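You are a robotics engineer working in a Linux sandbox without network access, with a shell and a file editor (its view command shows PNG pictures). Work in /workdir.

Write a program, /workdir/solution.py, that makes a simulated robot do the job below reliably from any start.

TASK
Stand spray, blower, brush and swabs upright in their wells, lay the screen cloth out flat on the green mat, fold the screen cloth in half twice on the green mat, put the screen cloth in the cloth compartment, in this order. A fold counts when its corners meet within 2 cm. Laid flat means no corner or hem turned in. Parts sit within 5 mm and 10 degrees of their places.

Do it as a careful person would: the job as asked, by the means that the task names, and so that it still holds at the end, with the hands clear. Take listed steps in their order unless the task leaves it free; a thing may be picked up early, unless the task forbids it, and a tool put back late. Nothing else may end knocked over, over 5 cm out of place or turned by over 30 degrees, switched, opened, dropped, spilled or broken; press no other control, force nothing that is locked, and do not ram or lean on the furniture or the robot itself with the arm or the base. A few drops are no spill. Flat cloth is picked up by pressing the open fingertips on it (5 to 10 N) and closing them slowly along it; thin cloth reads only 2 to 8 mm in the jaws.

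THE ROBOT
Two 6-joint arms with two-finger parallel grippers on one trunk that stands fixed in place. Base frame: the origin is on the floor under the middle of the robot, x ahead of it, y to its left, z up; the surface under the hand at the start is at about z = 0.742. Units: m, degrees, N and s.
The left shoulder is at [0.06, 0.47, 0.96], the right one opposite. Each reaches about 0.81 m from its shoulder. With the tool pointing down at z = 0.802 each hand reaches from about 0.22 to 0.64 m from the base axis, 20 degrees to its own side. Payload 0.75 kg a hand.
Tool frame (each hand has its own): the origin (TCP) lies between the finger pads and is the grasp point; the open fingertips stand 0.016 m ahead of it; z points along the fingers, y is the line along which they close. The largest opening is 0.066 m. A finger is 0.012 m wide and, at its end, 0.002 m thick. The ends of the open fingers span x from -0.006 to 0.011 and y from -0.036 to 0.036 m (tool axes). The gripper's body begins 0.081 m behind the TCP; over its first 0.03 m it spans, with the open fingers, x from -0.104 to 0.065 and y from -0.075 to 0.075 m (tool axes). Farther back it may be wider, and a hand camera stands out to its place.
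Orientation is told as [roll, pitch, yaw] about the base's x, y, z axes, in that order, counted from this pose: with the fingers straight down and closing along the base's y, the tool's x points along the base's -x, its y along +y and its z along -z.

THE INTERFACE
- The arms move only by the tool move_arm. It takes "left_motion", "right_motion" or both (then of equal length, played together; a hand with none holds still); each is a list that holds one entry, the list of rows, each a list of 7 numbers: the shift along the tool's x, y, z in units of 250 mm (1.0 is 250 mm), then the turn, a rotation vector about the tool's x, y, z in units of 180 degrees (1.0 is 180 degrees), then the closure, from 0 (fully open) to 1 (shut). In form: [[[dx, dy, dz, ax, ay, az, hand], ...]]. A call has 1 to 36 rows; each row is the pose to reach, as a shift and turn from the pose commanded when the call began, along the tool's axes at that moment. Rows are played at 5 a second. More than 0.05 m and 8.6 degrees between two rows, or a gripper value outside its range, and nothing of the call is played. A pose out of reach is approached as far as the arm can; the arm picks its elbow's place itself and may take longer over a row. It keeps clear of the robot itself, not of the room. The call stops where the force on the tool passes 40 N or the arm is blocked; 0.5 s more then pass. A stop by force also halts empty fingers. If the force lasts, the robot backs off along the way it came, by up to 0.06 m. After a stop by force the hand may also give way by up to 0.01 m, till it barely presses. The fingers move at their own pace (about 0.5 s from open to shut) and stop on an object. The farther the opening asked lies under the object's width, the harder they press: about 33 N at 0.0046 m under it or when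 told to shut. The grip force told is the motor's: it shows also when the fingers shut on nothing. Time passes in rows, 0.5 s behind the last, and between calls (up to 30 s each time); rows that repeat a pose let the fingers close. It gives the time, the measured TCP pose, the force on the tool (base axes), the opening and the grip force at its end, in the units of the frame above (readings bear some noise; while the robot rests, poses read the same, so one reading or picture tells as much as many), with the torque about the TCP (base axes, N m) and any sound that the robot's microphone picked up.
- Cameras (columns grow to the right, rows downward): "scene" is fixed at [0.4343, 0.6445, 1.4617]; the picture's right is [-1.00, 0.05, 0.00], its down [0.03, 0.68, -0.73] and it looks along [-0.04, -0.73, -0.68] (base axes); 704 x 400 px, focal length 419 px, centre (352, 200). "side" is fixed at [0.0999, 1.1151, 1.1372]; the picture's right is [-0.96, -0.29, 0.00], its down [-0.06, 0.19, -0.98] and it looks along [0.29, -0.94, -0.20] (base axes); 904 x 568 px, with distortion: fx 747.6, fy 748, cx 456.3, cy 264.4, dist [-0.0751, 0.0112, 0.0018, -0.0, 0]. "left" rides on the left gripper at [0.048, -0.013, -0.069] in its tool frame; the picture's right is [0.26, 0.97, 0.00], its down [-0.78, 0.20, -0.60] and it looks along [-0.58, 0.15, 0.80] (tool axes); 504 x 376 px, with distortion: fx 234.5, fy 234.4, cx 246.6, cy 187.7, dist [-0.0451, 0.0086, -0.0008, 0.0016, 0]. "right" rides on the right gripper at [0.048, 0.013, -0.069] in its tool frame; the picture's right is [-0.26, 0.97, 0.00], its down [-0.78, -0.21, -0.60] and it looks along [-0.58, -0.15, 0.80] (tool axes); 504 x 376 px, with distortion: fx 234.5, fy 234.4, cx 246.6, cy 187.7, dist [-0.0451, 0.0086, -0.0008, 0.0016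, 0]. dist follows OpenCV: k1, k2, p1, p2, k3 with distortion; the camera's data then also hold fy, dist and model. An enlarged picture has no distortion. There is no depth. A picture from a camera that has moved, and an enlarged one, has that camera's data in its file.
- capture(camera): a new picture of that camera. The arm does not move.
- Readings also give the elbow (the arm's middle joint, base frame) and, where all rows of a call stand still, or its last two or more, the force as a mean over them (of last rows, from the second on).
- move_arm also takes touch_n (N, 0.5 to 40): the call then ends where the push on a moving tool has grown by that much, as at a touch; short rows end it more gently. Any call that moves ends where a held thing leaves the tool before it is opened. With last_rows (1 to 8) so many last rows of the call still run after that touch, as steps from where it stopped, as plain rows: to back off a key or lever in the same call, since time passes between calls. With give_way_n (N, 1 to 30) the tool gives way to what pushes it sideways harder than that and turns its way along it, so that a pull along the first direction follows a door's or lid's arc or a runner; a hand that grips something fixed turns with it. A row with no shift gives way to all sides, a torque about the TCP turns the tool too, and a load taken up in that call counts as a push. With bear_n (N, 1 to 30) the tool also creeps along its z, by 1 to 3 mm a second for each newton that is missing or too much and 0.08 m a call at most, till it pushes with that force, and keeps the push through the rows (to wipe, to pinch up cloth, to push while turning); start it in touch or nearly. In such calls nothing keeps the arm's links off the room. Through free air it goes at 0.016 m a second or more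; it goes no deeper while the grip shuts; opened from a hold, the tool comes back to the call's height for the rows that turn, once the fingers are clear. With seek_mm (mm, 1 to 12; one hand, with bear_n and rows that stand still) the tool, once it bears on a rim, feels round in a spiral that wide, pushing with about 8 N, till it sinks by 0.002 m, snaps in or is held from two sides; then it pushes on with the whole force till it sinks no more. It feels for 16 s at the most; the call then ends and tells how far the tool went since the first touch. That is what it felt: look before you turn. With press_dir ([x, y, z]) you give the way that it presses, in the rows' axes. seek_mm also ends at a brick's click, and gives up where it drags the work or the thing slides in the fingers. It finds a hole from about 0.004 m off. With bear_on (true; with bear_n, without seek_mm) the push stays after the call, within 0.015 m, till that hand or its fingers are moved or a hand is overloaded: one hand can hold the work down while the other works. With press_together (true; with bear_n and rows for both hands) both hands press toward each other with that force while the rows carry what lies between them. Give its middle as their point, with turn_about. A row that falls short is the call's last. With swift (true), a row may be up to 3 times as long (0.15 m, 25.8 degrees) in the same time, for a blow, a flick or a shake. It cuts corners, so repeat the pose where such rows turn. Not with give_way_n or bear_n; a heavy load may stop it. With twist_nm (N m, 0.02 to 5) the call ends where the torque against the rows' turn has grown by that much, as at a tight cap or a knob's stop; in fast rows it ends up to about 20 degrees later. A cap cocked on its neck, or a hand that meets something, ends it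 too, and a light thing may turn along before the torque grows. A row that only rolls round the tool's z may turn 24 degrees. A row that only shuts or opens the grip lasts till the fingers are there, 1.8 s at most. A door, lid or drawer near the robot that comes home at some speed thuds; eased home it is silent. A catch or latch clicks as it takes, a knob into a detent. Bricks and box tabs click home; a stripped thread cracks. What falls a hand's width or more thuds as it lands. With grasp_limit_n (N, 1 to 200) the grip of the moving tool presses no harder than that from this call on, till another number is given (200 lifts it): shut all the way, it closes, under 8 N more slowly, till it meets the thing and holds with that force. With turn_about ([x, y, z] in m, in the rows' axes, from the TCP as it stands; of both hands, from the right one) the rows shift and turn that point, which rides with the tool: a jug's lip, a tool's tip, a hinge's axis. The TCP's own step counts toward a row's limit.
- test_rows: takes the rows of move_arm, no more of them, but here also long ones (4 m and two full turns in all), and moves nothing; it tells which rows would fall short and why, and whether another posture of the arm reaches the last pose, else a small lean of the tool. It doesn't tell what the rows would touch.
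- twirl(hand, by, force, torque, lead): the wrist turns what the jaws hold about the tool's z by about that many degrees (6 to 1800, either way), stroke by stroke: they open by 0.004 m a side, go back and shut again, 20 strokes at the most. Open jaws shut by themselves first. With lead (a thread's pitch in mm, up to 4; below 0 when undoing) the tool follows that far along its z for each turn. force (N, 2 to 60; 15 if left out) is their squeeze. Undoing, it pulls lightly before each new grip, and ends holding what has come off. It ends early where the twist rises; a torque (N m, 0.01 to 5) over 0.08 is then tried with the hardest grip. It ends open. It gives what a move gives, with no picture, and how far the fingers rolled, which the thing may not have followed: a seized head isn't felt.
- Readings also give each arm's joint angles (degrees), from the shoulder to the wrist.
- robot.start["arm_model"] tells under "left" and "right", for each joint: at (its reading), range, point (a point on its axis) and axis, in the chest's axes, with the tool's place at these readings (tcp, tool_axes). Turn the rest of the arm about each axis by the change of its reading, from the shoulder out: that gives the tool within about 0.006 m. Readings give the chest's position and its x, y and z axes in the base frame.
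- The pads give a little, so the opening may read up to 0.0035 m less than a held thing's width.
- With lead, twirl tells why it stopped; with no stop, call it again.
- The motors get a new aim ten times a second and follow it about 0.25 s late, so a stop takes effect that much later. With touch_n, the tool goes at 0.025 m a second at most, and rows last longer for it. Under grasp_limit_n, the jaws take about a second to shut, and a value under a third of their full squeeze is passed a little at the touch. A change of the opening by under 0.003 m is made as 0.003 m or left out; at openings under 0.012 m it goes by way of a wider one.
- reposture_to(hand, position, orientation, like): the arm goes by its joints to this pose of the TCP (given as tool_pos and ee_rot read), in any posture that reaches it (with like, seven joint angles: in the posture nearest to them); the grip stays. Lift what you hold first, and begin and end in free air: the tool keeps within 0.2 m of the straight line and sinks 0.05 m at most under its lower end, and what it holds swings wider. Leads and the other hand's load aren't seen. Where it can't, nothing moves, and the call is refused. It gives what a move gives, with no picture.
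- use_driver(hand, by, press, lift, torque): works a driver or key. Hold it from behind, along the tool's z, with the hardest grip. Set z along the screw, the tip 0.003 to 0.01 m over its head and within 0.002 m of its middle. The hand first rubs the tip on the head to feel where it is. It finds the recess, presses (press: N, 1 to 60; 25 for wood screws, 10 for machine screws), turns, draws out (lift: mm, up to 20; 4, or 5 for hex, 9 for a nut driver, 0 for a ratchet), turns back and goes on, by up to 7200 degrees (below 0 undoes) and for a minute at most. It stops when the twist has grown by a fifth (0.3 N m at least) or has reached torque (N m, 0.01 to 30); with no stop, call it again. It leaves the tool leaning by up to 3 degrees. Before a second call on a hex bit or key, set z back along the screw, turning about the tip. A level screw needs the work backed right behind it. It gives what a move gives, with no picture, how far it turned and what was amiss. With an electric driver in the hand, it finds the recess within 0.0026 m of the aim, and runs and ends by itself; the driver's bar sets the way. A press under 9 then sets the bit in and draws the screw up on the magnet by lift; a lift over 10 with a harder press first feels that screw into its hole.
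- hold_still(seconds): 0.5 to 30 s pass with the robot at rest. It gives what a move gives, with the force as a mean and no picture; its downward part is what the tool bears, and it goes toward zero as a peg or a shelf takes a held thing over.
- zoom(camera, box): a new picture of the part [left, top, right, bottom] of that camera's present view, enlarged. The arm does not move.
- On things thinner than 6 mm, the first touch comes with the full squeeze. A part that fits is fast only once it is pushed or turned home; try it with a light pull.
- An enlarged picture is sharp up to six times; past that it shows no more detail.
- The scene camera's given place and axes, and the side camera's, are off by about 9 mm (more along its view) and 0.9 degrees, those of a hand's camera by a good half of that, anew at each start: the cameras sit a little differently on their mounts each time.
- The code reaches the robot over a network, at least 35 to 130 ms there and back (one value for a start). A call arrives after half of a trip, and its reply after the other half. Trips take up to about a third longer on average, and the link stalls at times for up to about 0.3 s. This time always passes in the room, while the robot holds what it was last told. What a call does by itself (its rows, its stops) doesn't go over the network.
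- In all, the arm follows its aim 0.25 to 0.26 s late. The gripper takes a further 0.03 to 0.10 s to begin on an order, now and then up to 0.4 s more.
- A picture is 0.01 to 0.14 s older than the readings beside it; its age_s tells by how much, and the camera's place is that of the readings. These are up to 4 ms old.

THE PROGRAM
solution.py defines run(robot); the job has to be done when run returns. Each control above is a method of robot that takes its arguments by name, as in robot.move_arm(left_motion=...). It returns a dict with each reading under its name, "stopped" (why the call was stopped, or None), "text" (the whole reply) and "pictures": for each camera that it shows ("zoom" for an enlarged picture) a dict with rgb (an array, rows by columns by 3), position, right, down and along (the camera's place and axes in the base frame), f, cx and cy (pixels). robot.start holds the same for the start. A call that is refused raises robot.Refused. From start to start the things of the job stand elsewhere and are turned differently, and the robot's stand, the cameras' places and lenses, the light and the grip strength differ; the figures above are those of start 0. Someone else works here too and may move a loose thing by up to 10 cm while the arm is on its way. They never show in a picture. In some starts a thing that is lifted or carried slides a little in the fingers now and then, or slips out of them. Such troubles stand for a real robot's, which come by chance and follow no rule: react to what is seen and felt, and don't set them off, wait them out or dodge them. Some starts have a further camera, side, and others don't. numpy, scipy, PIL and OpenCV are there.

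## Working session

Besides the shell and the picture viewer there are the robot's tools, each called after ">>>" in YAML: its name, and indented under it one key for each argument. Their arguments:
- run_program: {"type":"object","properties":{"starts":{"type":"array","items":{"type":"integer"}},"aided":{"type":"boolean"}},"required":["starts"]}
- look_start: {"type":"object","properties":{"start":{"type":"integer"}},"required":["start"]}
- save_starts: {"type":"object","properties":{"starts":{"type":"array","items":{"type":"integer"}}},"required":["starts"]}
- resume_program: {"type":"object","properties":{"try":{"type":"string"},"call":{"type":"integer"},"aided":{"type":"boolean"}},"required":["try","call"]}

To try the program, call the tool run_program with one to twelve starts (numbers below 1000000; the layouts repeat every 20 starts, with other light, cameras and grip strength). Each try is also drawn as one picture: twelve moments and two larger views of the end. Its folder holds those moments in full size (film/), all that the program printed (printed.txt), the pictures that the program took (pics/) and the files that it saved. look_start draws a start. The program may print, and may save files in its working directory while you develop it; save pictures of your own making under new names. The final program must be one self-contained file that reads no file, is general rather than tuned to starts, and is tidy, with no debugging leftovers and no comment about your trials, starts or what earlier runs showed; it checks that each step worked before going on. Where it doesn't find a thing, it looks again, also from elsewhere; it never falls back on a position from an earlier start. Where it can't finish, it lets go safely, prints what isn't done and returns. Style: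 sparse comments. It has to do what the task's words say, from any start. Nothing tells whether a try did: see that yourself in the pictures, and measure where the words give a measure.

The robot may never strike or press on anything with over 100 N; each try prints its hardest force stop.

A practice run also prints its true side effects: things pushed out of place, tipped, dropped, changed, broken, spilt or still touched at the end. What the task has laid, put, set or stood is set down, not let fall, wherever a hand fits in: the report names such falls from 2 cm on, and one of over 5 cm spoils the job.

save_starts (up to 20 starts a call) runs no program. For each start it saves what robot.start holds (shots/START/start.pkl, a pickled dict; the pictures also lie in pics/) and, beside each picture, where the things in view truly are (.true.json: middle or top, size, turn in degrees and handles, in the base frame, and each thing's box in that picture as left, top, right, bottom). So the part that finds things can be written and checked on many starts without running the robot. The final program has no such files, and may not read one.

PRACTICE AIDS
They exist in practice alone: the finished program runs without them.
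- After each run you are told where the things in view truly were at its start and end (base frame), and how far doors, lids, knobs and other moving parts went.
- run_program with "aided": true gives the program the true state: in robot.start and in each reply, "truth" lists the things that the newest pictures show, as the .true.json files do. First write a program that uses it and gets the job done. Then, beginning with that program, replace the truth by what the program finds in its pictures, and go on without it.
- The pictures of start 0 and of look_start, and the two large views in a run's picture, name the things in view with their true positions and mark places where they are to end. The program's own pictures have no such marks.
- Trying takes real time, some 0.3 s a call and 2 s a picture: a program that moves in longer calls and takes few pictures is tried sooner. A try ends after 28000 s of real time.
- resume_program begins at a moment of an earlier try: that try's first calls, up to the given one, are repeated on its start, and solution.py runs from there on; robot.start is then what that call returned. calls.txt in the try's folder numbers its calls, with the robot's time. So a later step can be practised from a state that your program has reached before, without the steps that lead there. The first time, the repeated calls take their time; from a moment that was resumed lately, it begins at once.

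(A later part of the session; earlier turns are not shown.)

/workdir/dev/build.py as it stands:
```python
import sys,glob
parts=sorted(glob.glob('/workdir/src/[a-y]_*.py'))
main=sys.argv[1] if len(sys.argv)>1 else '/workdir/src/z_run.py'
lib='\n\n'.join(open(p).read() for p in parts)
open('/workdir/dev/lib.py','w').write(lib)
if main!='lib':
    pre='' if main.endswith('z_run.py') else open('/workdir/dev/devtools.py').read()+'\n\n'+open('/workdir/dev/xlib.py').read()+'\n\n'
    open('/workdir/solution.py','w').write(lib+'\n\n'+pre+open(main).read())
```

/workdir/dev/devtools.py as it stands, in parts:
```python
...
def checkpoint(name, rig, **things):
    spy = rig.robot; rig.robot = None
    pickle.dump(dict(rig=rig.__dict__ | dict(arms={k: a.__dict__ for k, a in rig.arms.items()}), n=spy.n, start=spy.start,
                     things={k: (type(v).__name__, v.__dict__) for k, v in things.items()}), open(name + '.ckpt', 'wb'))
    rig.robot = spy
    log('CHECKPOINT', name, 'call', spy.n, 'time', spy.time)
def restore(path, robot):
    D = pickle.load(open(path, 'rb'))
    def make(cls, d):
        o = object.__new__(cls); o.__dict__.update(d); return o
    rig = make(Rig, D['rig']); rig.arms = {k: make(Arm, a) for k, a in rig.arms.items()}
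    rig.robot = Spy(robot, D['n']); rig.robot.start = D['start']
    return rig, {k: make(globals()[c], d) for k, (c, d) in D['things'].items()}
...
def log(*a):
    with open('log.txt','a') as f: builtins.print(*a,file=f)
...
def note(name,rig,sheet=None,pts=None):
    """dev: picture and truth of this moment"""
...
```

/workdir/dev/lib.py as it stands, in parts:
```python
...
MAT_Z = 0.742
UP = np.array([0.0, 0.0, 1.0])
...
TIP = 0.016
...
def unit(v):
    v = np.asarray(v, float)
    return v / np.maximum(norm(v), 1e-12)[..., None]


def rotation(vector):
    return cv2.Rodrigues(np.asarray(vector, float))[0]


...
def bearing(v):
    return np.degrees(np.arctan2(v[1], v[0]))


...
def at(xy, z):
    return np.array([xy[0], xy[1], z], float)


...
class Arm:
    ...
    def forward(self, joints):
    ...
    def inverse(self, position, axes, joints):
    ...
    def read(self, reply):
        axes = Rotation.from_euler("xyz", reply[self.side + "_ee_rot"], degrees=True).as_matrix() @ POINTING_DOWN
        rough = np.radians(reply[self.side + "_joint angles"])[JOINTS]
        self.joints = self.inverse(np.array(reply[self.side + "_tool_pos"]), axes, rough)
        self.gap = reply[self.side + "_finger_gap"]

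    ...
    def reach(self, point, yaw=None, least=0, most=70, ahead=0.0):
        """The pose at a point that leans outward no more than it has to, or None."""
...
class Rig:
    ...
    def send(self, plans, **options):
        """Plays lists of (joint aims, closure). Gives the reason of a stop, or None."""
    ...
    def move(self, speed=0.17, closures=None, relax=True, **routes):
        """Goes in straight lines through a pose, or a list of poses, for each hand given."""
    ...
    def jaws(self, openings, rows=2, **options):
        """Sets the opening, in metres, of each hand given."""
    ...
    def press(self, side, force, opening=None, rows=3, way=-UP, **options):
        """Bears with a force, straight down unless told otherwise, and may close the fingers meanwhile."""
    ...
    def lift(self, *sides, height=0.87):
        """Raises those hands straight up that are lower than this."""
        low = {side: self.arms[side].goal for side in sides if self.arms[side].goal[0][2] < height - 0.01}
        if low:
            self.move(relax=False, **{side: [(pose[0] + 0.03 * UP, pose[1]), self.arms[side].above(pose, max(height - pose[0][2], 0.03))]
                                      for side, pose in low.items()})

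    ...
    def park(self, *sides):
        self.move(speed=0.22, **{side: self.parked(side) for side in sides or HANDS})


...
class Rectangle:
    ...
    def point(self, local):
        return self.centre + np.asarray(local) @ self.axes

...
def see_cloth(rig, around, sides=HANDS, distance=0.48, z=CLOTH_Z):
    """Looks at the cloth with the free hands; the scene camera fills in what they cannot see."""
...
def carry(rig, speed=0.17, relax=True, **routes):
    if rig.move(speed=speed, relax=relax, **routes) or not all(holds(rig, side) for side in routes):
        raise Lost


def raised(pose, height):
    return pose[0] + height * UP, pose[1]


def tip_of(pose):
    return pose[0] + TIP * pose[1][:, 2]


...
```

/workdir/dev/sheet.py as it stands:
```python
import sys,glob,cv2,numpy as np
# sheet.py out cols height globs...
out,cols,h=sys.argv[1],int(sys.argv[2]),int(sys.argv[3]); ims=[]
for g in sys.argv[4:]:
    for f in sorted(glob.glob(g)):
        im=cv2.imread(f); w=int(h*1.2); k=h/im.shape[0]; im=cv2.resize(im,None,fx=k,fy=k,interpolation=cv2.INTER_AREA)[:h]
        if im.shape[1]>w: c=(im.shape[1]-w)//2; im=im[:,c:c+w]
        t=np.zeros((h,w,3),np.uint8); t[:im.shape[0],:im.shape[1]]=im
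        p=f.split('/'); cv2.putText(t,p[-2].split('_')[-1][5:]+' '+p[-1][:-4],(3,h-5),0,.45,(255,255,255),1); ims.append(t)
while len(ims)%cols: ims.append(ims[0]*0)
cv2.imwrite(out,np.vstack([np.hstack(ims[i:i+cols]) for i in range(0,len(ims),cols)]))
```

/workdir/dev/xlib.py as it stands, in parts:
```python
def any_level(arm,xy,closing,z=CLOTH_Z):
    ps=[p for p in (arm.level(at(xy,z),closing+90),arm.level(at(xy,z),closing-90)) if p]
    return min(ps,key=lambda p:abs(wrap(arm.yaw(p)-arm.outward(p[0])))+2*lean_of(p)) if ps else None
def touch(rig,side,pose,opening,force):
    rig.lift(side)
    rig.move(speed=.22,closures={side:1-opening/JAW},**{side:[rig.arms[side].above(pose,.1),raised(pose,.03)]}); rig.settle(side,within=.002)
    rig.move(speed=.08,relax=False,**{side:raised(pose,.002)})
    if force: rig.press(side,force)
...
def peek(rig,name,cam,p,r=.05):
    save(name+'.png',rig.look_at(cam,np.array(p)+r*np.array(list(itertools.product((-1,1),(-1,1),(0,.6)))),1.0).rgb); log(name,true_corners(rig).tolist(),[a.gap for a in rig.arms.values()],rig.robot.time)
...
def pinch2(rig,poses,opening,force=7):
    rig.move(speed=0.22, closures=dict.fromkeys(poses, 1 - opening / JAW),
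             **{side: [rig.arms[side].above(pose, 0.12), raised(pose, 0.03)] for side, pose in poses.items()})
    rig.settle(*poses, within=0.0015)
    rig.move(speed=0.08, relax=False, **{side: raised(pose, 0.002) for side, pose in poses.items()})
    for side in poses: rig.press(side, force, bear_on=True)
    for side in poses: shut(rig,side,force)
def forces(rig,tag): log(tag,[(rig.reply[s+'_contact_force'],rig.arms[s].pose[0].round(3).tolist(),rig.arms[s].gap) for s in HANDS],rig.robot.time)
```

View /workdir/tmp/m1.png

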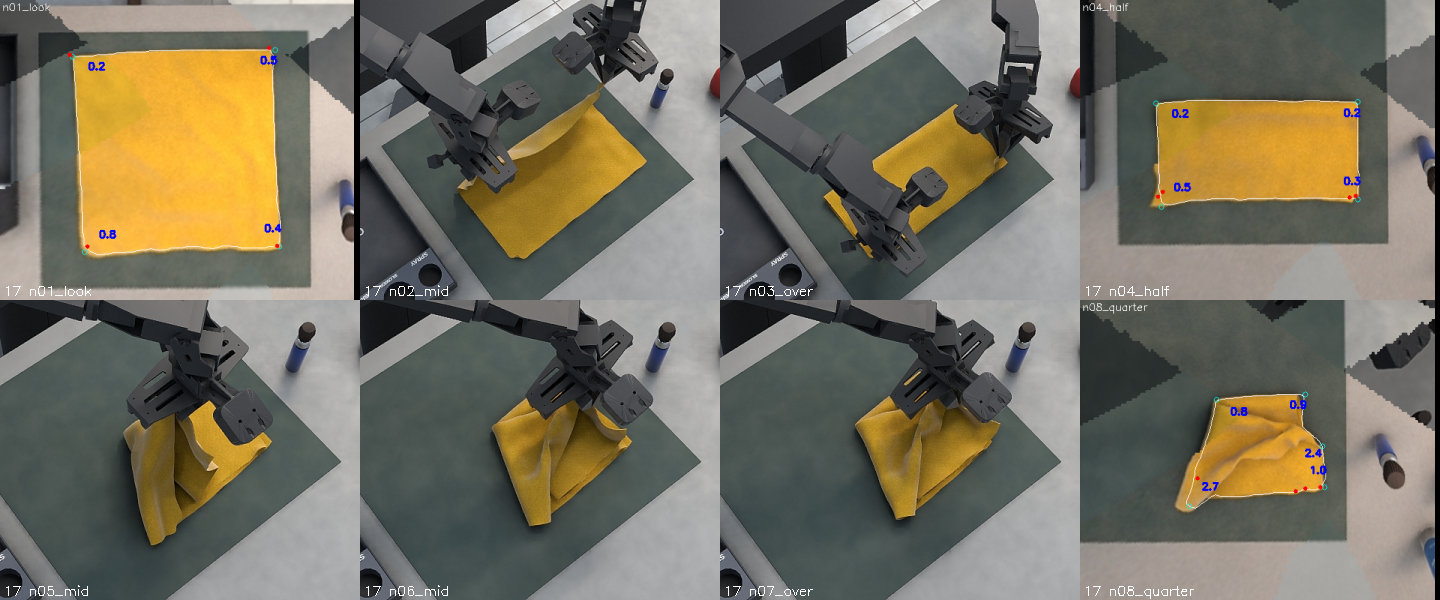

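```bash
cd /workdir; cat >> dev/xlib.py <<'E'
def variant():
    n=int(open('/workdir/tmp/variant').read()); open('/workdir/tmp/variant','w').write(str(n+1)); log('VARIANT',n); return n
E
cat > dev/x11.py <<'E'
def run(robot):
  try:
    rig,th=restore('/workdir/runs/019_start17/half.ckpt',robot); mat=th['mat']; L,R=rig.arms['left'],rig.arms['right']
    opening,inner,force,dx=[(.04,.047,7,.012),(.05,.04,10,.012),(.05,.058,10,.012)][variant()]
    rig.park('left')
    a=np.array([.517+dx,-.254]); b=np.array([.507+dx,.042]); way=unit(b-a)
    start=a+way*(inner-opening/2)
    pose=any_level(R,start,bearing(way))
    pinch2(rig,{'right':pose},opening,force); forces(rig,'pinched')
    yaw=R.yaw(pose); end=b-way*max(inner-opening/2,.02)
    r=[R.reach(at(start+(end-start)*k,MAT_Z+z),yaw,ahead=TIP) for k,z in ((.1,.04),(.42,.115),(.58,.115),(.93,.04),(1,.022))]
    box=np.array([[x,y,z] for x in (.42,.62) for y in (-.27,.06) for z in (.74,.88)])
    carry(rig,speed=.1,right=r[:3]); note('mid',rig,pts=box)
    carry(rig,speed=.1,right=r[3:]); forces(rig,'over'); note('over',rig,pts=box)
    rig.jaws({'right':.04},3); rig.lift('right')
    sheet=see_cloth(rig,mat.point([.04,.07]),['right'],distance=.35); note('quarter',rig,sheet); checkpoint('quarter',rig,mat=mat)
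  except Exception: log(traceback.format_exc())
E
python3 dev/build.py dev/x11.py; echo 0 > tmp/variant
```

```text
(no output)
```

>>> resume_program:
  try: "019_start17"
  call: 206
  aided: true

```text
start 17: the program ran to its end; ended at 402 s after 15 calls; force stops 0; side effects: none; picture: runs/020_start17/film.png
truly, at the start (base frame, m): spray bottle middle [0.646, 0.205, 0.799], turned -66.0 degrees; air blower middle [0.552, 0.247, 0.802], turned -117.0 degrees; dust brush middle [0.5, 0.131, 0.795], turned -88.0 degrees; swab tube middle [0.588, 0.377, 0.784], turned 38.0 degrees; screen cloth middle [0.372, 0.136, 0.764], its own corners [[0.331, 0.237, 0.741], [0.36, 0.126, 0.741], [0.465, 0.096, 0.748], [0.306, 0.131, 0.741]], 18% lying open; green mat top [0.46, -0.12, 0.742], turned 90.0 degrees; cloth compartment top [0.386, -0.455, 0.744], turned -90.0 degrees; sound lead middle [0.376, 0.575, 0.743]; video plug middle [0.51, 0.671, 0.746], turned -90.0 degrees; sound plug middle [0.513, 0.604, 0.745], turned -90.0 degrees; sound plug middle [0.513, 0.546, 0.745], turned -90.0 degrees; network lead middle [0.376, 0.45, 0.743]; network plug middle [0.512, 0.479, 0.747], turned -90.0 degrees; network plug middle [0.512, 0.421, 0.747], turned -90.0 degrees
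truly, at the end (base frame, m): spray bottle middle [0.646, 0.205, 0.799], turned -66.0 degrees; air blower middle [0.552, 0.247, 0.802], turned -117.0 degrees; dust brush middle [0.5, 0.131, 0.795], turned -88.0 degrees; swab tube middle [0.588, 0.377, 0.784], turned 38.0 degrees; screen cloth middle [0.525, -0.054, 0.75], its own corners [[0.58, -0.005, 0.751], [0.593, -0.161, 0.752], [0.576, 0.031, 0.743], [0.58, 0.024, 0.745]], 30% lying open; green mat top [0.46, -0.12, 0.742], turned 90.0 degrees; cloth compartment top [0.386, -0.455, 0.744], turned -90.0 degrees; sound lead middle [0.376, 0.575, 0.743]; network lead middle [0.376, 0.45, 0.743]; sound plug middle [0.513, 0.546, 0.745], turned -90.0 degrees; network plug middle [0.512, 0.479, 0.747], turned -90.0 degrees; sound plug middle [0.513, 0.604, 0.745], turned -90.0 degrees; network plug middle [0.512, 0.421, 0.747], turned -90.0 degrees; video plug middle [0.51, 0.671, 0.746], turned -90.0 degrees; kit case middle [0.42, -0.455, 0.754], turned -90.0 degrees
```

>>> resume_program:
  try: "019_start17"
  call: 206
  aided: true

```text
start 17: the program ran to its end; ended at 399 s after 15 calls; force stops 0; side effects: none; picture: runs/021_start17/film.png
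truly, at the start (base frame, m): spray bottle middle [0.646, 0.205, 0.799], turned -66.0 degrees; air blower middle [0.552, 0.247, 0.802], turned -117.0 degrees; dust brush middle [0.5, 0.131, 0.795], turned -88.0 degrees; swab tube middle [0.588, 0.377, 0.784], turned 38.0 degrees; screen cloth middle [0.372, 0.136, 0.764], its own corners [[0.331, 0.237, 0.741], [0.36, 0.126, 0.741], [0.465, 0.096, 0.748], [0.306, 0.131, 0.741]], 18% lying open; green mat top [0.46, -0.12, 0.742], turned 90.0 degrees; cloth compartment top [0.386, -0.455, 0.744], turned -90.0 degrees; sound lead middle [0.376, 0.575, 0.743]; video plug middle [0.51, 0.671, 0.746], turned -90.0 degrees; sound plug middle [0.513, 0.604, 0.745], turned -90.0 degrees; sound plug middle [0.513, 0.546, 0.745], turned -90.0 degrees; network lead middle [0.376, 0.45, 0.743]; network plug middle [0.512, 0.479, 0.747], turned -90.0 degrees; network plug middle [0.512, 0.421, 0.747], turned -90.0 degrees
truly, at the end (base frame, m): spray bottle middle [0.646, 0.205, 0.799], turned -66.0 degrees; air blower middle [0.552, 0.247, 0.802], turned -117.0 degrees; dust brush middle [0.5, 0.131, 0.795], turned -88.0 degrees; swab tube middle [0.588, 0.377, 0.784], turned 38.0 degrees; screen cloth middle [0.519, -0.056, 0.751], its own corners [[0.57, 0.045, 0.745], [0.587, -0.08, 0.747], [0.578, 0.028, 0.743], [0.581, 0.02, 0.747]], 31% lying open; green mat top [0.46, -0.12, 0.742], turned 90.0 degrees; cloth compartment top [0.386, -0.455, 0.744], turned -90.0 degrees; sound lead middle [0.376, 0.575, 0.743]; network lead middle [0.376, 0.45, 0.743]; sound plug middle [0.513, 0.546, 0.745], turned -90.0 degrees; network plug middle [0.512, 0.479, 0.747], turned -90.0 degrees; sound plug middle [0.513, 0.604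, 0.745], turned -90.0 degrees; network plug middle [0.512, 0.421, 0.747], turned -90.0 degrees; video plug middle [0.51, 0.671, 0.746], turned -90.0 degrees; kit case middle [0.42, -0.455, 0.754], turned -90.0 degrees
```

>>> resume_program:
  try: "019_start17"
  call: 206
  aided: true

```text
start 17: the program ran to its end; ended at 402 s after 15 calls; force stops 0; side effects: none; picture: runs/022_start17/film.png
truly, at the start (base frame, m): spray bottle middle [0.646, 0.205, 0.799], turned -66.0 degrees; air blower middle [0.552, 0.247, 0.802], turned -117.0 degrees; dust brush middle [0.5, 0.131, 0.795], turned -88.0 degrees; swab tube middle [0.588, 0.377, 0.784], turned 38.0 degrees; screen cloth middle [0.372, 0.136, 0.764], its own corners [[0.331, 0.237, 0.741], [0.36, 0.126, 0.741], [0.465, 0.096, 0.748], [0.306, 0.131, 0.741]], 18% lying open; green mat top [0.46, -0.12, 0.742], turned 90.0 degrees; cloth compartment top [0.386, -0.455, 0.744], turned -90.0 degrees; sound lead middle [0.376, 0.575, 0.743]; video plug middle [0.51, 0.671, 0.746], turned -90.0 degrees; sound plug middle [0.513, 0.604, 0.745], turned -90.0 degrees; sound plug middle [0.513, 0.546, 0.745], turned -90.0 degrees; network lead middle [0.376, 0.45, 0.743]; network plug middle [0.512, 0.479, 0.747], turned -90.0 degrees; network plug middle [0.512, 0.421, 0.747], turned -90.0 degrees
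truly, at the end (base frame, m): spray bottle middle [0.646, 0.205, 0.799], turned -66.0 degrees; air blower middle [0.552, 0.247, 0.802], turned -117.0 degrees; dust brush middle [0.5, 0.131, 0.795], turned -88.0 degrees; swab tube middle [0.588, 0.377, 0.784], turned 38.0 degrees; screen cloth middle [0.523, -0.057, 0.75], its own corners [[0.578, -0.012, 0.754], [0.592, -0.169, 0.752], [0.577, 0.034, 0.743], [0.581, 0.023, 0.747]], 31% lying open; green mat top [0.46, -0.12, 0.742], turned 90.0 degrees; cloth compartment top [0.386, -0.455, 0.744], turned -90.0 degrees; sound lead middle [0.376, 0.575, 0.743]; network lead middle [0.376, 0.45, 0.743]; sound plug middle [0.513, 0.546, 0.745], turned -90.0 degrees; network plug middle [0.512, 0.479, 0.747], turned -90.0 degrees; sound plug middle [0.513, 0.604, 0.745], turned -90.0 degrees; network plug middle [0.512, 0.421, 0.747], turned -90.0 degrees; video plug middle [0.51, 0.671, 0.746], turned -90.0 degrees; kit case middle [0.42, -0.455, 0.754], turned -90.0 degrees
```

```bash
cd /workdir; cat runs/02[012]_start17/log.txt | cut -c1-230; python3 dev/sheet.py tmp/m1.png 3 280 'runs/02[012]_start17/n*.png'
```

```text
VARIANT 0
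shut right 0.0069
pinched [([1.2, 0.5, -0.3], [0.326, 0.526, 1.03], 0.066), ([-3.2, -3.4, 12.1], [0.53, -0.231, 0.76], 0.0069)] 388.9
n01_mid c 213 t 392.3 w 82 [[0.565, -0.125, 0.845], [0.581, -0.239, 0.755], [0.576, 0.031, 0.743], [0.58, 0.017, 0.75]] 0.37 [0.066, 0.0019] 
over [([0.9, 0.9, 0.2], [0.326, 0.526, 1.03], 0.066), ([18.6, 19.9, -3.0], [0.514, 0.009, 0.777], 0.0019)] 396.2
n02_over c 216 t 396.2 w 92 [[0.565, -0.021, 0.758], [0.593, -0.161, 0.752], [0.576, 0.031, 0.743], [0.579, 0.023, 0.749]] 0.3 [0.066, 0.0019] 
n03_quarter c 221 t 401.8 w 99 [[0.58, -0.005, 0.751], [0.593, -0.161, 0.752], [0.576, 0.031, 0.743], [0.58, 0.024, 0.745]] 0.3 [0.066, 0.066] ('area 0.282', [0.16, 0.226])
CHECKPOINT quarter call 221 time 401.8
VARIANT 1
shut right 0.0089
pinched [([0.0, -0.9, -2.3], [0.326, 0.526, 1.03], 0.066), ([-9.7, -3.0, 14.4], [0.53, -0.235, 0.759], 0.0089)] 384.8
n01_mid c 213 t 388.4 w 21 [[0.573, -0.099, 0.874], [0.571, -0.14, 0.778], [0.578, 0.028, 0.743], [0.581, 0.019, 0.751]] 0.34 [0.066, 0.0084] 
over [([0.1, -0.2, -0.8], [0.326, 0.526, 1.031], 0.066), ([16.9, 18.2, -3.1], [0.514, 0.016, 0.775], 0.0085)] 392.2
n02_over c 216 t 392.2 w 29 [[0.566, 0.008, 0.796], [0.587, -0.08, 0.748], [0.578, 0.028, 0.743], [0.58, 0.019, 0.751]] 0.29 [0.066, 0.0085] 
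n03_quarter c 221 t 398.5 w 35 [[0.57, 0.045, 0.745], [0.587, -0.08, 0.747], [0.578, 0.028, 0.743], [0.581, 0.02, 0.747]] 0.31 [0.066, 0.066] ('area 0.296', [0.16, 0.203])
CHECKPOINT quarter call 221 time 398.5
VARIANT 2
shut right 0.0084
pinched [([2.2, 0.6, 0.5], [0.326, 0.526, 1.03], 0.066), ([-0.8, -2.1, 15.1], [0.532, -0.226, 0.76], 0.0084)] 389.1
n01_mid c 213 t 392.5 w 33 [[0.561, -0.129, 0.842], [0.584, -0.23, 0.757], [0.577, 0.034, 0.743], [0.58, 0.022, 0.75]] 0.38 [0.066, 0.0021] 
over [([1.4, 0.7, -0.5], [0.326, 0.526, 1.03], 0.066), ([19.6, 21.5, -2.7], [0.516, 0.003, 0.775], 0.0019)] 396.3
n02_over c 216 t 396.3 w 42 [[0.568, -0.022, 0.75], [0.592, -0.168, 0.752], [0.577, 0.034, 0.743], [0.581, 0.023, 0.748]] 0.31 [0.066, 0.0019] 
n03_quarter c 221 t 401.8 w 49 [[0.578, -0.012, 0.754], [0.592, -0.169, 0.752], [0.577, 0.034, 0.743], [0.581, 0.023, 0.747]] 0.31 [0.066, 0.066] ('area 0.291', [0.159, 0.23])
CHECKPOINT quarter call 221 time 401.8
```

View /workdir/tmp/m1.png

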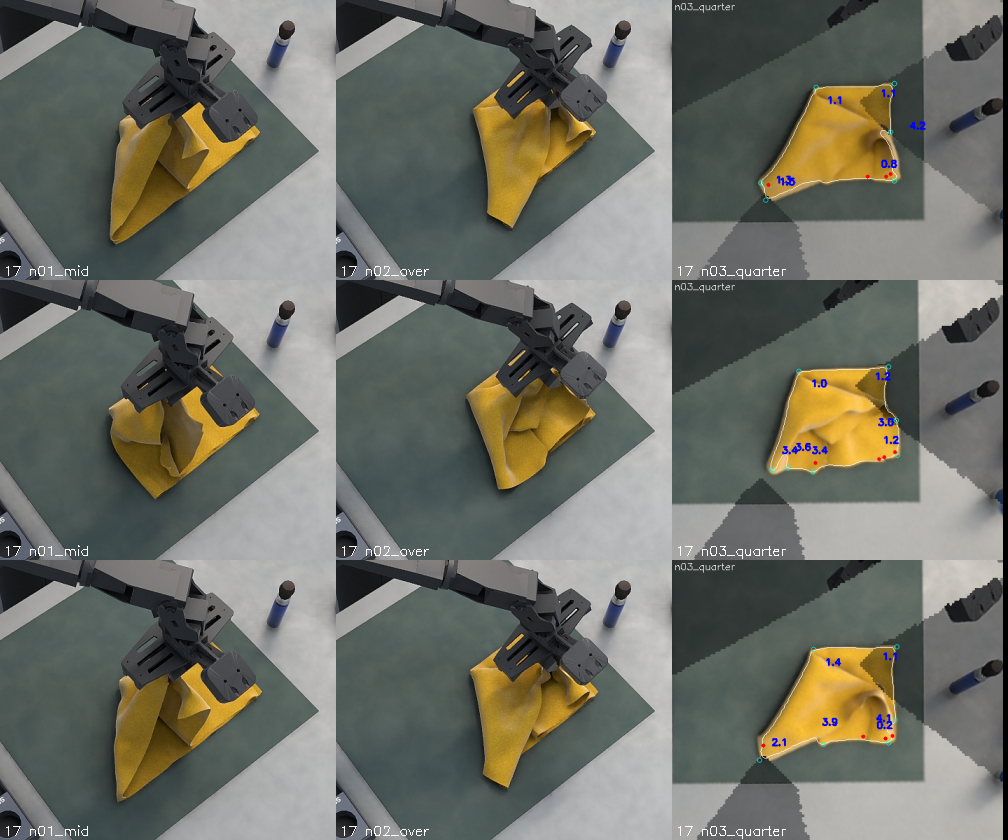

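```bash
cd /workdir; cat >> dev/xlib.py <<'E'
def scoop(rig,side,way,shift,force,rows=8):
    a=rig.arms[side]; aim=a.aim; c0=a.closure
    plan=[(a.inverse(aim[0]+at(way,0)*shift*k/rows,aim[1],a.wanted),c0+(1-c0)*k/rows) for k in range(1,rows+1)]
    r=rig.send({side:plan},bear_n=force,press_dir=(-UP@aim[1]).tolist())
    if not r: a.aim=(at(a.aim[0],a.forward(a.joints)[0][2]),a.aim[1])
    a.goal,a.wanted,a.aim_known=a.pose,a.joints,False
    if r: rig.press(side,force,0.0,rows=2)
    log('scoop',r,a.gap,tip_of(a.pose))
E
cat > dev/x12.py <<'E'
def run(robot):
  try:
    rig,th=restore('/workdir/runs/019_start17/half.ckpt',robot); mat=th['mat']; L,R=rig.arms['left'],rig.arms['right']
    opening,out,shift,tilt,force=[(.06,.004,0,0,7),(.05,.006,.023,0,7),(.05,.006,.023,4,7)][variant()]
    way=np.array([0,1.]); edge=np.array([.558,-.256])
    start=edge+way*(opening/2-out)
    pose=any_level(R,start,90); t=tip_of(pose); ax=rotation([np.radians(tilt),0,0])@pose[1]; pose=(t-TIP*ax[:,2],ax)
    eye=L.reach(np.array([.52,-.08,.83]),None,least=60,most=85); log(eye)
    rig.move(left=eye); c=np.array([.56,-.235,.75])
    peek(rig,'p0','left',c,.035)
    touch(rig,'right',pose,opening,force); peek(rig,'p1','left',c,.035); peek(rig,'p1s','scene',c,.03)
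    scoop(rig,'right',way,shift,force); peek(rig,'p2','left',c,.035);peek(rig,'p2s','scene',c,.03)
    rig.move(speed=.08,right=raised(R.goal,.05)); peek(rig,'p3s','scene',c+[0,0,.02],.05)
  except Exception: log(traceback.format_exc())
E
python3 dev/build.py dev/x12.py; echo 0 > tmp/variant
```

```text
(no output)
```

>>> resume_program:
  try: "019_start17"
  call: 206
  aided: true

```text
start 17: the program ran to its end; ended at 373 s after 0 calls; force stops 0; side effects: none; picture: runs/023_start17/film.png
truly, at the start (base frame, m): spray bottle middle [0.646, 0.205, 0.799], turned -66.0 degrees; air blower middle [0.552, 0.247, 0.802], turned -117.0 degrees; dust brush middle [0.5, 0.131, 0.795], turned -88.0 degrees; swab tube middle [0.588, 0.377, 0.784], turned 38.0 degrees; screen cloth middle [0.372, 0.136, 0.764], its own corners [[0.331, 0.237, 0.741], [0.36, 0.126, 0.741], [0.465, 0.096, 0.748], [0.306, 0.131, 0.741]], 18% lying open; green mat top [0.46, -0.12, 0.742], turned 90.0 degrees; cloth compartment top [0.386, -0.455, 0.744], turned -90.0 degrees; sound lead middle [0.376, 0.575, 0.743]; video plug middle [0.51, 0.671, 0.746], turned -90.0 degrees; sound plug middle [0.513, 0.604, 0.745], turned -90.0 degrees; sound plug middle [0.513, 0.546, 0.745], turned -90.0 degrees; network lead middle [0.376, 0.45, 0.743]; network plug middle [0.512, 0.479, 0.747], turned -90.0 degrees; network plug middle [0.512, 0.421, 0.747], turned -90.0 degrees
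truly, at the end (base frame, m): spray bottle middle [0.646, 0.205, 0.799], turned -66.0 degrees; air blower middle [0.552, 0.247, 0.802], turned -117.0 degrees; dust brush middle [0.5, 0.131, 0.795], turned -88.0 degrees; swab tube middle [0.588, 0.377, 0.784], turned 38.0 degrees; screen cloth middle [0.512, -0.111, 0.745], its own corners [[0.58, -0.253, 0.759], [0.573, -0.246, 0.75], [0.579, 0.037, 0.743], [0.581, 0.028, 0.751]], 51% lying open; green mat top [0.46, -0.12, 0.742], turned 90.0 degrees; cloth compartment top [0.386, -0.455, 0.744], turned -90.0 degrees; kit case middle [0.42, -0.455, 0.754], turned -90.0 degrees
```

```bash
cd /workdir; cat runs/023_start17/log.txt | cut -c1-230; python3 dev/sheet.py tmp/m1.png 3 330 'runs/023_start17/p[0-9]*.png'
```

```text
VARIANT 0
None
Traceback (most recent call last):
  File "solution.py", line 1176, in run
    rig.move(left=eye); c=np.array([.56,-.235,.75])
    ~~~~~~~~^^^^^^^^^^
  File "solution.py", line 431, in move
    count = max(self.arms[side].rows_needed(paths[side][-1], end, speed) for side, end in zip(routes, leg))
  File "solution.py", line 431, in <genexpr>
    count = max(self.arms[side].rows_needed(paths[side][-1], end, speed) for side, end in zip(routes, leg))
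                ~~~~~~~~~~~~~~~~~~~~~~~~~~~^^^^^^^^^^^^^^^^^^^^^^^^^^^^^
  File "solution.py", line 353, in rows_needed
    path = [start] + self.line(start, end, 4)
                     ~~~~~~~~~^^^^^^^^^^^^^^^
  File "solution.py", line 349, in line
    return [(start[0] + (end[0] - start[0]) * k / count, self.blend(start, end, k / count))
                         ~~~^^^
TypeError: 'NoneType' object is not subscriptable
Traceback (most recent call last):
  File "/workdir/dev/sheet.py", line 11, in <module>
    cv2.imwrite(out,np.vstack([np.hstack(ims[i:i+cols]) for i in range(0,len(ims),cols)]))
                    ~~~~~~~~~^^^^^^^^^^^^^^^^^^^^^^^^^^^^^^^^^^^^^^^^^^^^^^^^^^^^^^^^^^^^
ValueError: need at least one array to concatenate
```

View /workdir/tmp/m1.png

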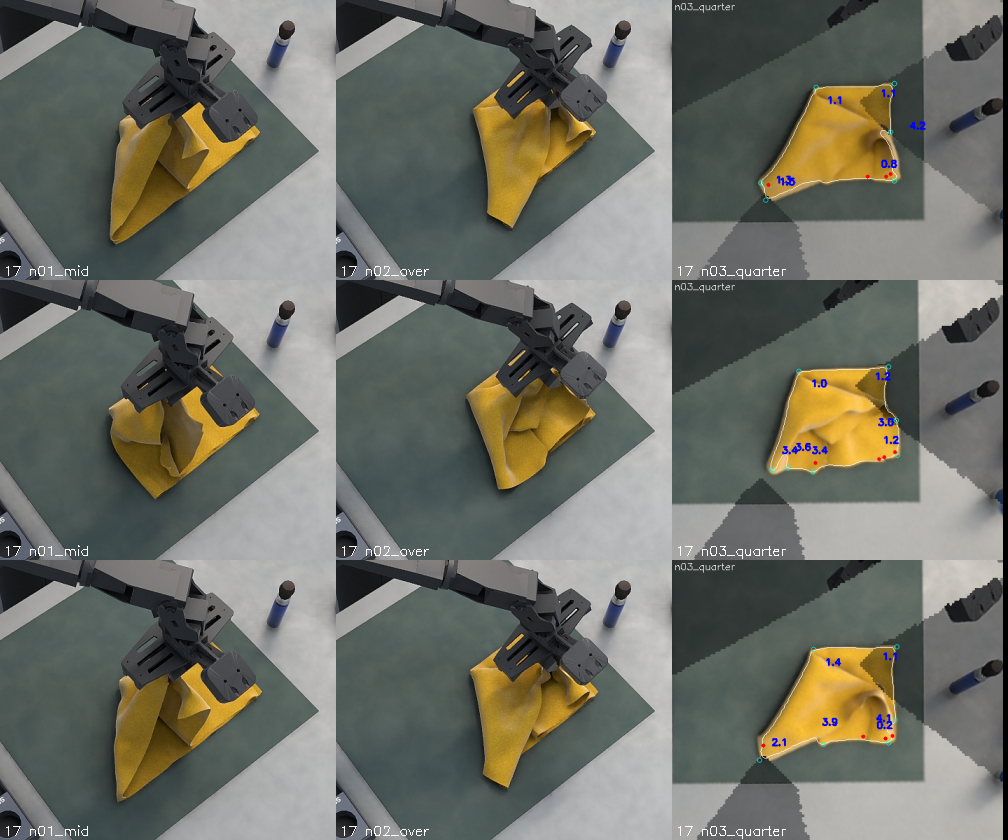

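```bash
cd /workdir; sed -i "s/    eye=L.reach.*/    rig.park('left')/; s/    rig.move(left=eye); c=/    c=/; s/    peek(rig,'p0','left',c,.035)/    peek(rig,'p0s','scene',c,.03)/; s/'left',c,.035/'right',c,.035/g" dev/x12.py; python3 dev/build.py dev/x12.py; echo 0 > tmp/variant
```

```text
(no output)
```

>>> resume_program:
  try: "019_start17"
  call: 206
  aided: true

```text
start 17: the program ran to its end; ended at 393 s after 12 calls; force stops 0; side effects: care cloth is still touched; picture: runs/024_start17/film.png
truly, at the start (base frame, m): spray bottle middle [0.646, 0.205, 0.799], turned -66.0 degrees; air blower middle [0.552, 0.247, 0.802], turned -117.0 degrees; dust brush middle [0.5, 0.131, 0.795], turned -88.0 degrees; swab tube middle [0.588, 0.377, 0.784], turned 38.0 degrees; screen cloth middle [0.372, 0.136, 0.764], its own corners [[0.331, 0.237, 0.741], [0.36, 0.126, 0.741], [0.465, 0.096, 0.748], [0.306, 0.131, 0.741]], 18% lying open; green mat top [0.46, -0.12, 0.742], turned 90.0 degrees; cloth compartment top [0.386, -0.455, 0.744], turned -90.0 degrees; sound lead middle [0.376, 0.575, 0.743]; video plug middle [0.51, 0.671, 0.746], turned -90.0 degrees; sound plug middle [0.513, 0.604, 0.745], turned -90.0 degrees; sound plug middle [0.513, 0.546, 0.745], turned -90.0 degrees; network lead middle [0.376, 0.45, 0.743]; network plug middle [0.512, 0.479, 0.747], turned -90.0 degrees; network plug middle [0.512, 0.421, 0.747], turned -90.0 degrees
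truly, at the end (base frame, m): spray bottle middle [0.646, 0.205, 0.799], turned -66.0 degrees; air blower middle [0.552, 0.247, 0.802], turned -117.0 degrees; dust brush middle [0.5, 0.131, 0.795], turned -88.0 degrees; swab tube middle [0.588, 0.377, 0.784], turned 38.0 degrees; screen cloth middle [0.518, -0.132, 0.758], its own corners [[0.583, -0.242, 0.807], [0.569, -0.239, 0.797], [0.586, 0.01, 0.743], [0.588, 0.002, 0.751]], 43% lying open; green mat top [0.46, -0.12, 0.742], turned 90.0 degrees; cloth compartment top [0.386, -0.455, 0.744], turned -90.0 degrees; kit case middle [0.42, -0.455, 0.754], turned -90.0 degrees; sound lead middle [0.376, 0.575, 0.743]; network lead middle [0.376, 0.45, 0.743]; sound plug middle [0.513, 0.546, 0.745], turned -90.0 degrees; network plug middle [0.512, 0.479, 0.747], turned -90.0 degrees; sound plug middle [0.513, 0.604, 0.745], turned -90.0 degrees; network plug middle [0.512, 0.421, 0.747], turned -90.0 degrees; video plug middle [0.51, 0.671, 0.746], turned -90.0 degrees
```

>>> resume_program:
  try: "019_start17"
  call: 206
  aided: true

```text
start 17: the program ran to its end; ended at 388 s after 13 calls; force stops 0; side effects: care cloth is still touched; picture: runs/025_start17/film.png
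truly, at the start (base frame, m): spray bottle middle [0.646, 0.205, 0.799], turned -66.0 degrees; air blower middle [0.552, 0.247, 0.802], turned -117.0 degrees; dust brush middle [0.5, 0.131, 0.795], turned -88.0 degrees; swab tube middle [0.588, 0.377, 0.784], turned 38.0 degrees; screen cloth middle [0.372, 0.136, 0.764], its own corners [[0.331, 0.237, 0.741], [0.36, 0.126, 0.741], [0.465, 0.096, 0.748], [0.306, 0.131, 0.741]], 18% lying open; green mat top [0.46, -0.12, 0.742], turned 90.0 degrees; cloth compartment top [0.386, -0.455, 0.744], turned -90.0 degrees; sound lead middle [0.376, 0.575, 0.743]; video plug middle [0.51, 0.671, 0.746], turned -90.0 degrees; sound plug middle [0.513, 0.604, 0.745], turned -90.0 degrees; sound plug middle [0.513, 0.546, 0.745], turned -90.0 degrees; network lead middle [0.376, 0.45, 0.743]; network plug middle [0.512, 0.479, 0.747], turned -90.0 degrees; network plug middle [0.512, 0.421, 0.747], turned -90.0 degrees
truly, at the end (base frame, m): spray bottle middle [0.646, 0.205, 0.799], turned -66.0 degrees; air blower middle [0.552, 0.247, 0.802], turned -117.0 degrees; dust brush middle [0.5, 0.131, 0.795], turned -88.0 degrees; swab tube middle [0.588, 0.377, 0.784], turned 38.0 degrees; screen cloth middle [0.517, -0.116, 0.753], its own corners [[0.583, -0.238, 0.798], [0.575, -0.226, 0.797], [0.579, 0.032, 0.743], [0.582, 0.023, 0.751]], 46% lying open; green mat top [0.46, -0.12, 0.742], turned 90.0 degrees; cloth compartment top [0.386, -0.455, 0.744], turned -90.0 degrees; kit case middle [0.42, -0.455, 0.754], turned -90.0 degrees; sound lead middle [0.376, 0.575, 0.743]; network lead middle [0.376, 0.45, 0.743]; sound plug middle [0.513, 0.546, 0.745], turned -90.0 degrees; network plug middle [0.512, 0.479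, 0.747], turned -90.0 degrees; sound plug middle [0.513, 0.604, 0.745], turned -90.0 degrees; network plug middle [0.512, 0.421, 0.747], turned -90.0 degrees; video plug middle [0.51, 0.671, 0.746], turned -90.0 degrees
```

>>> resume_program:
  try: "019_start17"
  call: 206
  aided: true

```text
start 17: the program ran to its end; ended at 388 s after 13 calls; force stops 0; side effects: care cloth is still touched; picture: runs/026_start17/film.png
truly, at the start (base frame, m): spray bottle middle [0.646, 0.205, 0.799], turned -66.0 degrees; air blower middle [0.552, 0.247, 0.802], turned -117.0 degrees; dust brush middle [0.5, 0.131, 0.795], turned -88.0 degrees; swab tube middle [0.588, 0.377, 0.784], turned 38.0 degrees; screen cloth middle [0.372, 0.136, 0.764], its own corners [[0.331, 0.237, 0.741], [0.36, 0.126, 0.741], [0.465, 0.096, 0.748], [0.306, 0.131, 0.741]], 18% lying open; green mat top [0.46, -0.12, 0.742], turned 90.0 degrees; cloth compartment top [0.386, -0.455, 0.744], turned -90.0 degrees; sound lead middle [0.376, 0.575, 0.743]; video plug middle [0.51, 0.671, 0.746], turned -90.0 degrees; sound plug middle [0.513, 0.604, 0.745], turned -90.0 degrees; sound plug middle [0.513, 0.546, 0.745], turned -90.0 degrees; network lead middle [0.376, 0.45, 0.743]; network plug middle [0.512, 0.479, 0.747], turned -90.0 degrees; network plug middle [0.512, 0.421, 0.747], turned -90.0 degrees
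truly, at the end (base frame, m): spray bottle middle [0.646, 0.205, 0.799], turned -66.0 degrees; air blower middle [0.552, 0.247, 0.802], turned -117.0 degrees; dust brush middle [0.5, 0.131, 0.795], turned -88.0 degrees; swab tube middle [0.588, 0.377, 0.784], turned 38.0 degrees; screen cloth middle [0.516, -0.116, 0.754], its own corners [[0.581, -0.23, 0.816], [0.573, -0.232, 0.801], [0.579, 0.032, 0.743], [0.581, 0.024, 0.751]], 46% lying open; green mat top [0.46, -0.12, 0.742], turned 90.0 degrees; cloth compartment top [0.386, -0.455, 0.744], turned -90.0 degrees; kit case middle [0.42, -0.455, 0.754], turned -90.0 degrees; sound lead middle [0.376, 0.575, 0.743]; network lead middle [0.376, 0.45, 0.743]; sound plug middle [0.513, 0.546, 0.745], turned -90.0 degrees; network plug middle [0.512, 0.479, 0.747], turned -90.0 degrees; sound plug middle [0.513, 0.604, 0.745], turned -90.0 degrees; network plug middle [0.512, 0.421, 0.747], turned -90.0 degrees; video plug middle [0.51, 0.671, 0.746], turned -90.0 degrees
```

```bash
cd /workdir; cat runs/02[456]_start17/log.txt | cut -c1-230; python3 dev/sheet.py tmp/m1.png 6 230 'runs/02[456]_start17/p[0-9]*.png'
```

```text
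VARIANT 0
p0s [[0.58, -0.253, 0.759], [0.573, -0.246, 0.75], [0.579, 0.037, 0.743], [0.581, 0.028, 0.751]] [0.066, 0.066] 376.8
p1 [[0.579, -0.253, 0.761], [0.574, -0.246, 0.75], [0.579, 0.037, 0.743], [0.581, 0.028, 0.751]] [0.066, 0.0597] 382.1
p1s [[0.579, -0.253, 0.761], [0.574, -0.246, 0.75], [0.579, 0.037, 0.743], [0.581, 0.028, 0.751]] [0.066, 0.0597] 382.1
scoop None 0.0076 [ 0.559 -0.226  0.744]
p2 [[0.583, -0.246, 0.759], [0.574, -0.238, 0.753], [0.583, 0.024, 0.743], [0.586, 0.016, 0.751]] [0.066, 0.0076] 390.5
p2s [[0.583, -0.246, 0.759], [0.574, -0.238, 0.753], [0.583, 0.024, 0.743], [0.586, 0.016, 0.751]] [0.066, 0.0076] 390.5
p3s [[0.583, -0.242, 0.807], [0.569, -0.239, 0.797], [0.586, 0.01, 0.743], [0.588, 0.002, 0.751]] [0.066, 0.0032] 392.7
VARIANT 1
p0s [[0.58, -0.253, 0.759], [0.573, -0.246, 0.75], [0.579, 0.037, 0.743], [0.581, 0.028, 0.751]] [0.066, 0.066] 376.7
p1 [[0.581, -0.253, 0.759], [0.574, -0.246, 0.75], [0.579, 0.037, 0.743], [0.581, 0.028, 0.751]] [0.066, 0.0496] 383.2
p1s [[0.581, -0.253, 0.759], [0.574, -0.246, 0.75], [0.579, 0.037, 0.743], [0.581, 0.028, 0.751]] [0.066, 0.0496] 383.2
scoop None 0.0078 [ 0.562 -0.222  0.744]
p2 [[0.58, -0.237, 0.762], [0.574, -0.226, 0.755], [0.58, 0.032, 0.743], [0.583, 0.023, 0.751]] [0.066, 0.0078] 385.6
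p2s [[0.58, -0.237, 0.762], [0.574, -0.226, 0.755], [0.58, 0.032, 0.743], [0.583, 0.023, 0.751]] [0.066, 0.0078] 385.6
p3s [[0.583, -0.238, 0.798], [0.575, -0.226, 0.797], [0.579, 0.032, 0.743], [0.582, 0.023, 0.751]] [0.066, 0.0058] 387.9
VARIANT 2
p0s [[0.58, -0.253, 0.759], [0.573, -0.246, 0.75], [0.579, 0.037, 0.743], [0.581, 0.028, 0.751]] [0.066, 0.066] 376.7
p1 [[0.58, -0.253, 0.759], [0.573, -0.246, 0.75], [0.579, 0.037, 0.743], [0.581, 0.028, 0.751]] [0.066, 0.0501] 383.2
p1s [[0.58, -0.253, 0.759], [0.573, -0.246, 0.75], [0.579, 0.037, 0.743], [0.581, 0.028, 0.751]] [0.066, 0.0501] 383.2
scoop None 0.0066 [ 0.561 -0.221  0.743]
p2 [[0.578, -0.231, 0.771], [0.571, -0.233, 0.756], [0.58, 0.034, 0.743], [0.582, 0.026, 0.751]] [0.066, 0.0066] 385.6
p2s [[0.578, -0.231, 0.771], [0.571, -0.233, 0.756], [0.58, 0.034, 0.743], [0.582, 0.026, 0.751]] [0.066, 0.0066] 385.6
p3s [[0.581, -0.23, 0.816], [0.573, -0.232, 0.801], [0.579, 0.032, 0.743], [0.581, 0.024, 0.751]] [0.066, 0.006] 387.8
```

View /workdir/tmp/m1.png

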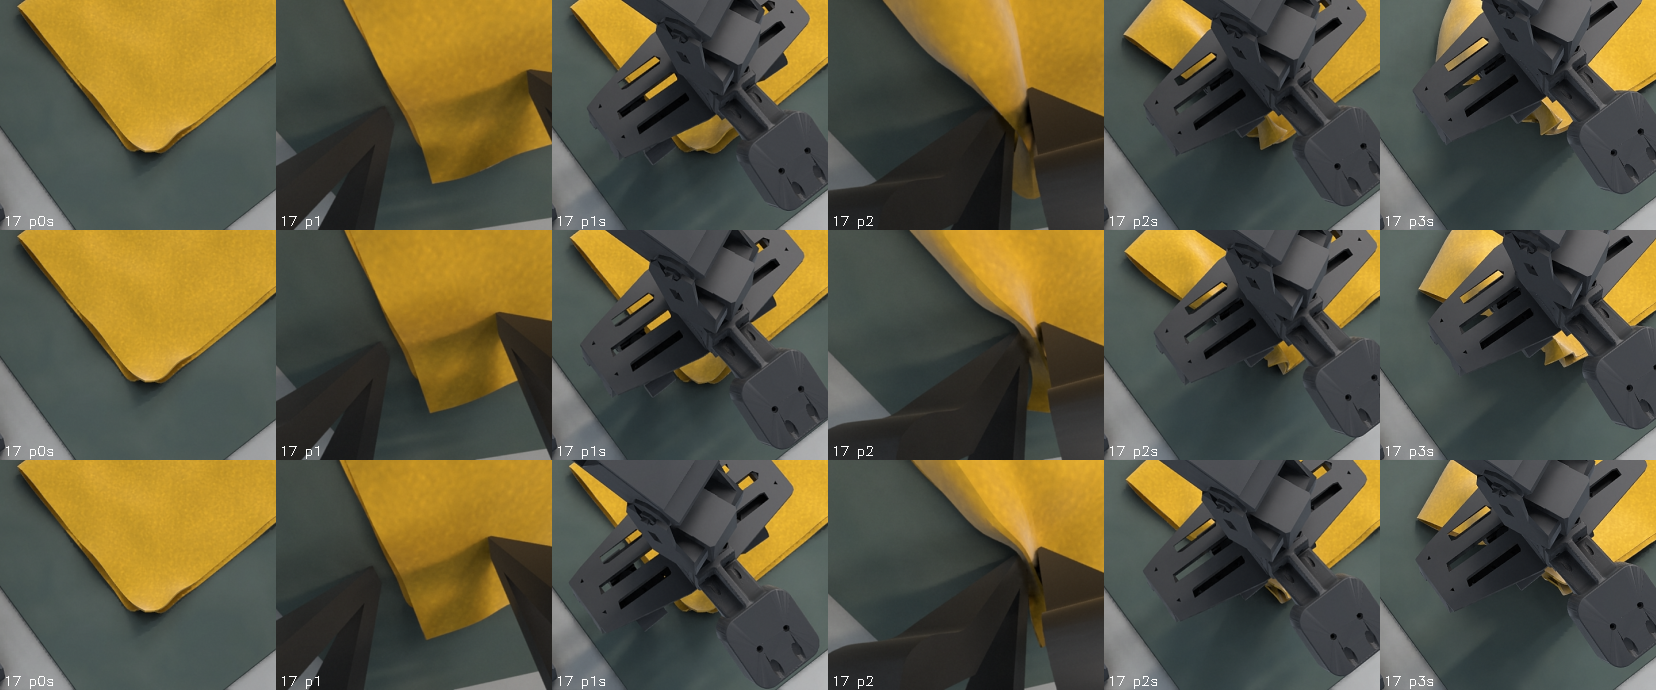

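```bash
cd /workdir; cat > dev/x13.py <<'E'
def run(robot):
  try:
    rig,th=restore('/workdir/runs/019_start17/half.ckpt',robot); mat=th['mat']; L,R=rig.arms['left'],rig.arms['right']
    opening,dx,tilt=[(.05,0.0,3),(.038,.005,3),(.044,.022,3)][variant()]; out=.006; force=7
    rig.park('left')
    a=np.array([.515+dx,-.254]); b=np.array([.507+dx,.040]); way=unit(b-a)
    start=a+way*(opening/2-out)
    pose=any_level(R,start,bearing(way)); t=tip_of(pose); ax=rotation([np.radians(tilt),0,0])@pose[1]; pose=(t-TIP*ax[:,2],ax)
    touch(rig,'right',pose,opening,force); scoop(rig,'right',way,opening/2,force)
    start=tip_of(R.pose)[:2]; depth=(start-a)@way; log('depth',depth)
    yaw=R.yaw(pose); end=b-way*depth
    r=[R.reach(at(start+(end-start)*k,MAT_Z+z),yaw,ahead=TIP) for k,z in ((.1,.04),(.42,.11),(.58,.11),(.93,.045),(1,.025))]
    box=np.array([[x,y,z] for x in (.42,.62) for y in (-.27,.06) for z in (.74,.88)])
    carry(rig,speed=.1,right=r[:3]); note('mid',rig,pts=box)
    carry(rig,speed=.1,right=r[3:]); forces(rig,'over'); note('over',rig,pts=box)
    rig.jaws({'right':.045},3); rig.lift('right')
    sheet=see_cloth(rig,mat.point([.04,.07]),['right'],distance=.35); note('quarter',rig,sheet); checkpoint('quarter',rig,mat=mat)
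    rig.park('right'); note('end',rig,pts=np.array([[x,y,.75] for x in (.42,.62) for y in (-.13,.06)]))
  except Exception: log(traceback.format_exc())
E
python3 dev/build.py dev/x13.py; echo 0 > tmp/variant
```

```text
(no output)
```

>>> resume_program:
  try: "019_start17"
  call: 206
  aided: true

```text
start 17: the program ran to its end; ended at 411 s after 17 calls; force stops 0; side effects: none; picture: runs/027_start17/film.png
truly, at the start (base frame, m): spray bottle middle [0.646, 0.205, 0.799], turned -66.0 degrees; air blower middle [0.552, 0.247, 0.802], turned -117.0 degrees; dust brush middle [0.5, 0.131, 0.795], turned -88.0 degrees; swab tube middle [0.588, 0.377, 0.784], turned 38.0 degrees; screen cloth middle [0.372, 0.136, 0.764], its own corners [[0.331, 0.237, 0.741], [0.36, 0.126, 0.741], [0.465, 0.096, 0.748], [0.306, 0.131, 0.741]], 18% lying open; green mat top [0.46, -0.12, 0.742], turned 90.0 degrees; cloth compartment top [0.386, -0.455, 0.744], turned -90.0 degrees; sound lead middle [0.376, 0.575, 0.743]; video plug middle [0.51, 0.671, 0.746], turned -90.0 degrees; sound plug middle [0.513, 0.604, 0.745], turned -90.0 degrees; sound plug middle [0.513, 0.546, 0.745], turned -90.0 degrees; network lead middle [0.376, 0.45, 0.743]; network plug middle [0.512, 0.479, 0.747], turned -90.0 degrees; network plug middle [0.512, 0.421, 0.747], turned -90.0 degrees
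truly, at the end (base frame, m): spray bottle middle [0.646, 0.205, 0.799], turned -66.0 degrees; air blower middle [0.552, 0.247, 0.802], turned -117.0 degrees; dust brush middle [0.5, 0.131, 0.795], turned -88.0 degrees; swab tube middle [0.588, 0.377, 0.784], turned 38.0 degrees; screen cloth middle [0.51, -0.035, 0.749], its own corners [[0.573, 0.045, 0.746], [0.557, 0.028, 0.752], [0.577, 0.032, 0.743], [0.58, 0.024, 0.746]], 26% lying open; green mat top [0.46, -0.12, 0.742], turned 90.0 degrees; cloth compartment top [0.386, -0.455, 0.744], turned -90.0 degrees; sound lead middle [0.376, 0.575, 0.743]; network lead middle [0.376, 0.45, 0.743]; kit case middle [0.42, -0.455, 0.754], turned -90.0 degrees; sound plug middle [0.513, 0.546, 0.745], turned -90.0 degrees; network plug middle [0.512, 0.479, 0.747], turned -90.0 degrees; sound plug middle [0.513, 0.604, 0.745], turned -90.0 degrees; network plug middle [0.512, 0.421, 0.747], turned -90.0 degrees; video plug middle [0.51, 0.671, 0.746], turned -90.0 degrees
```

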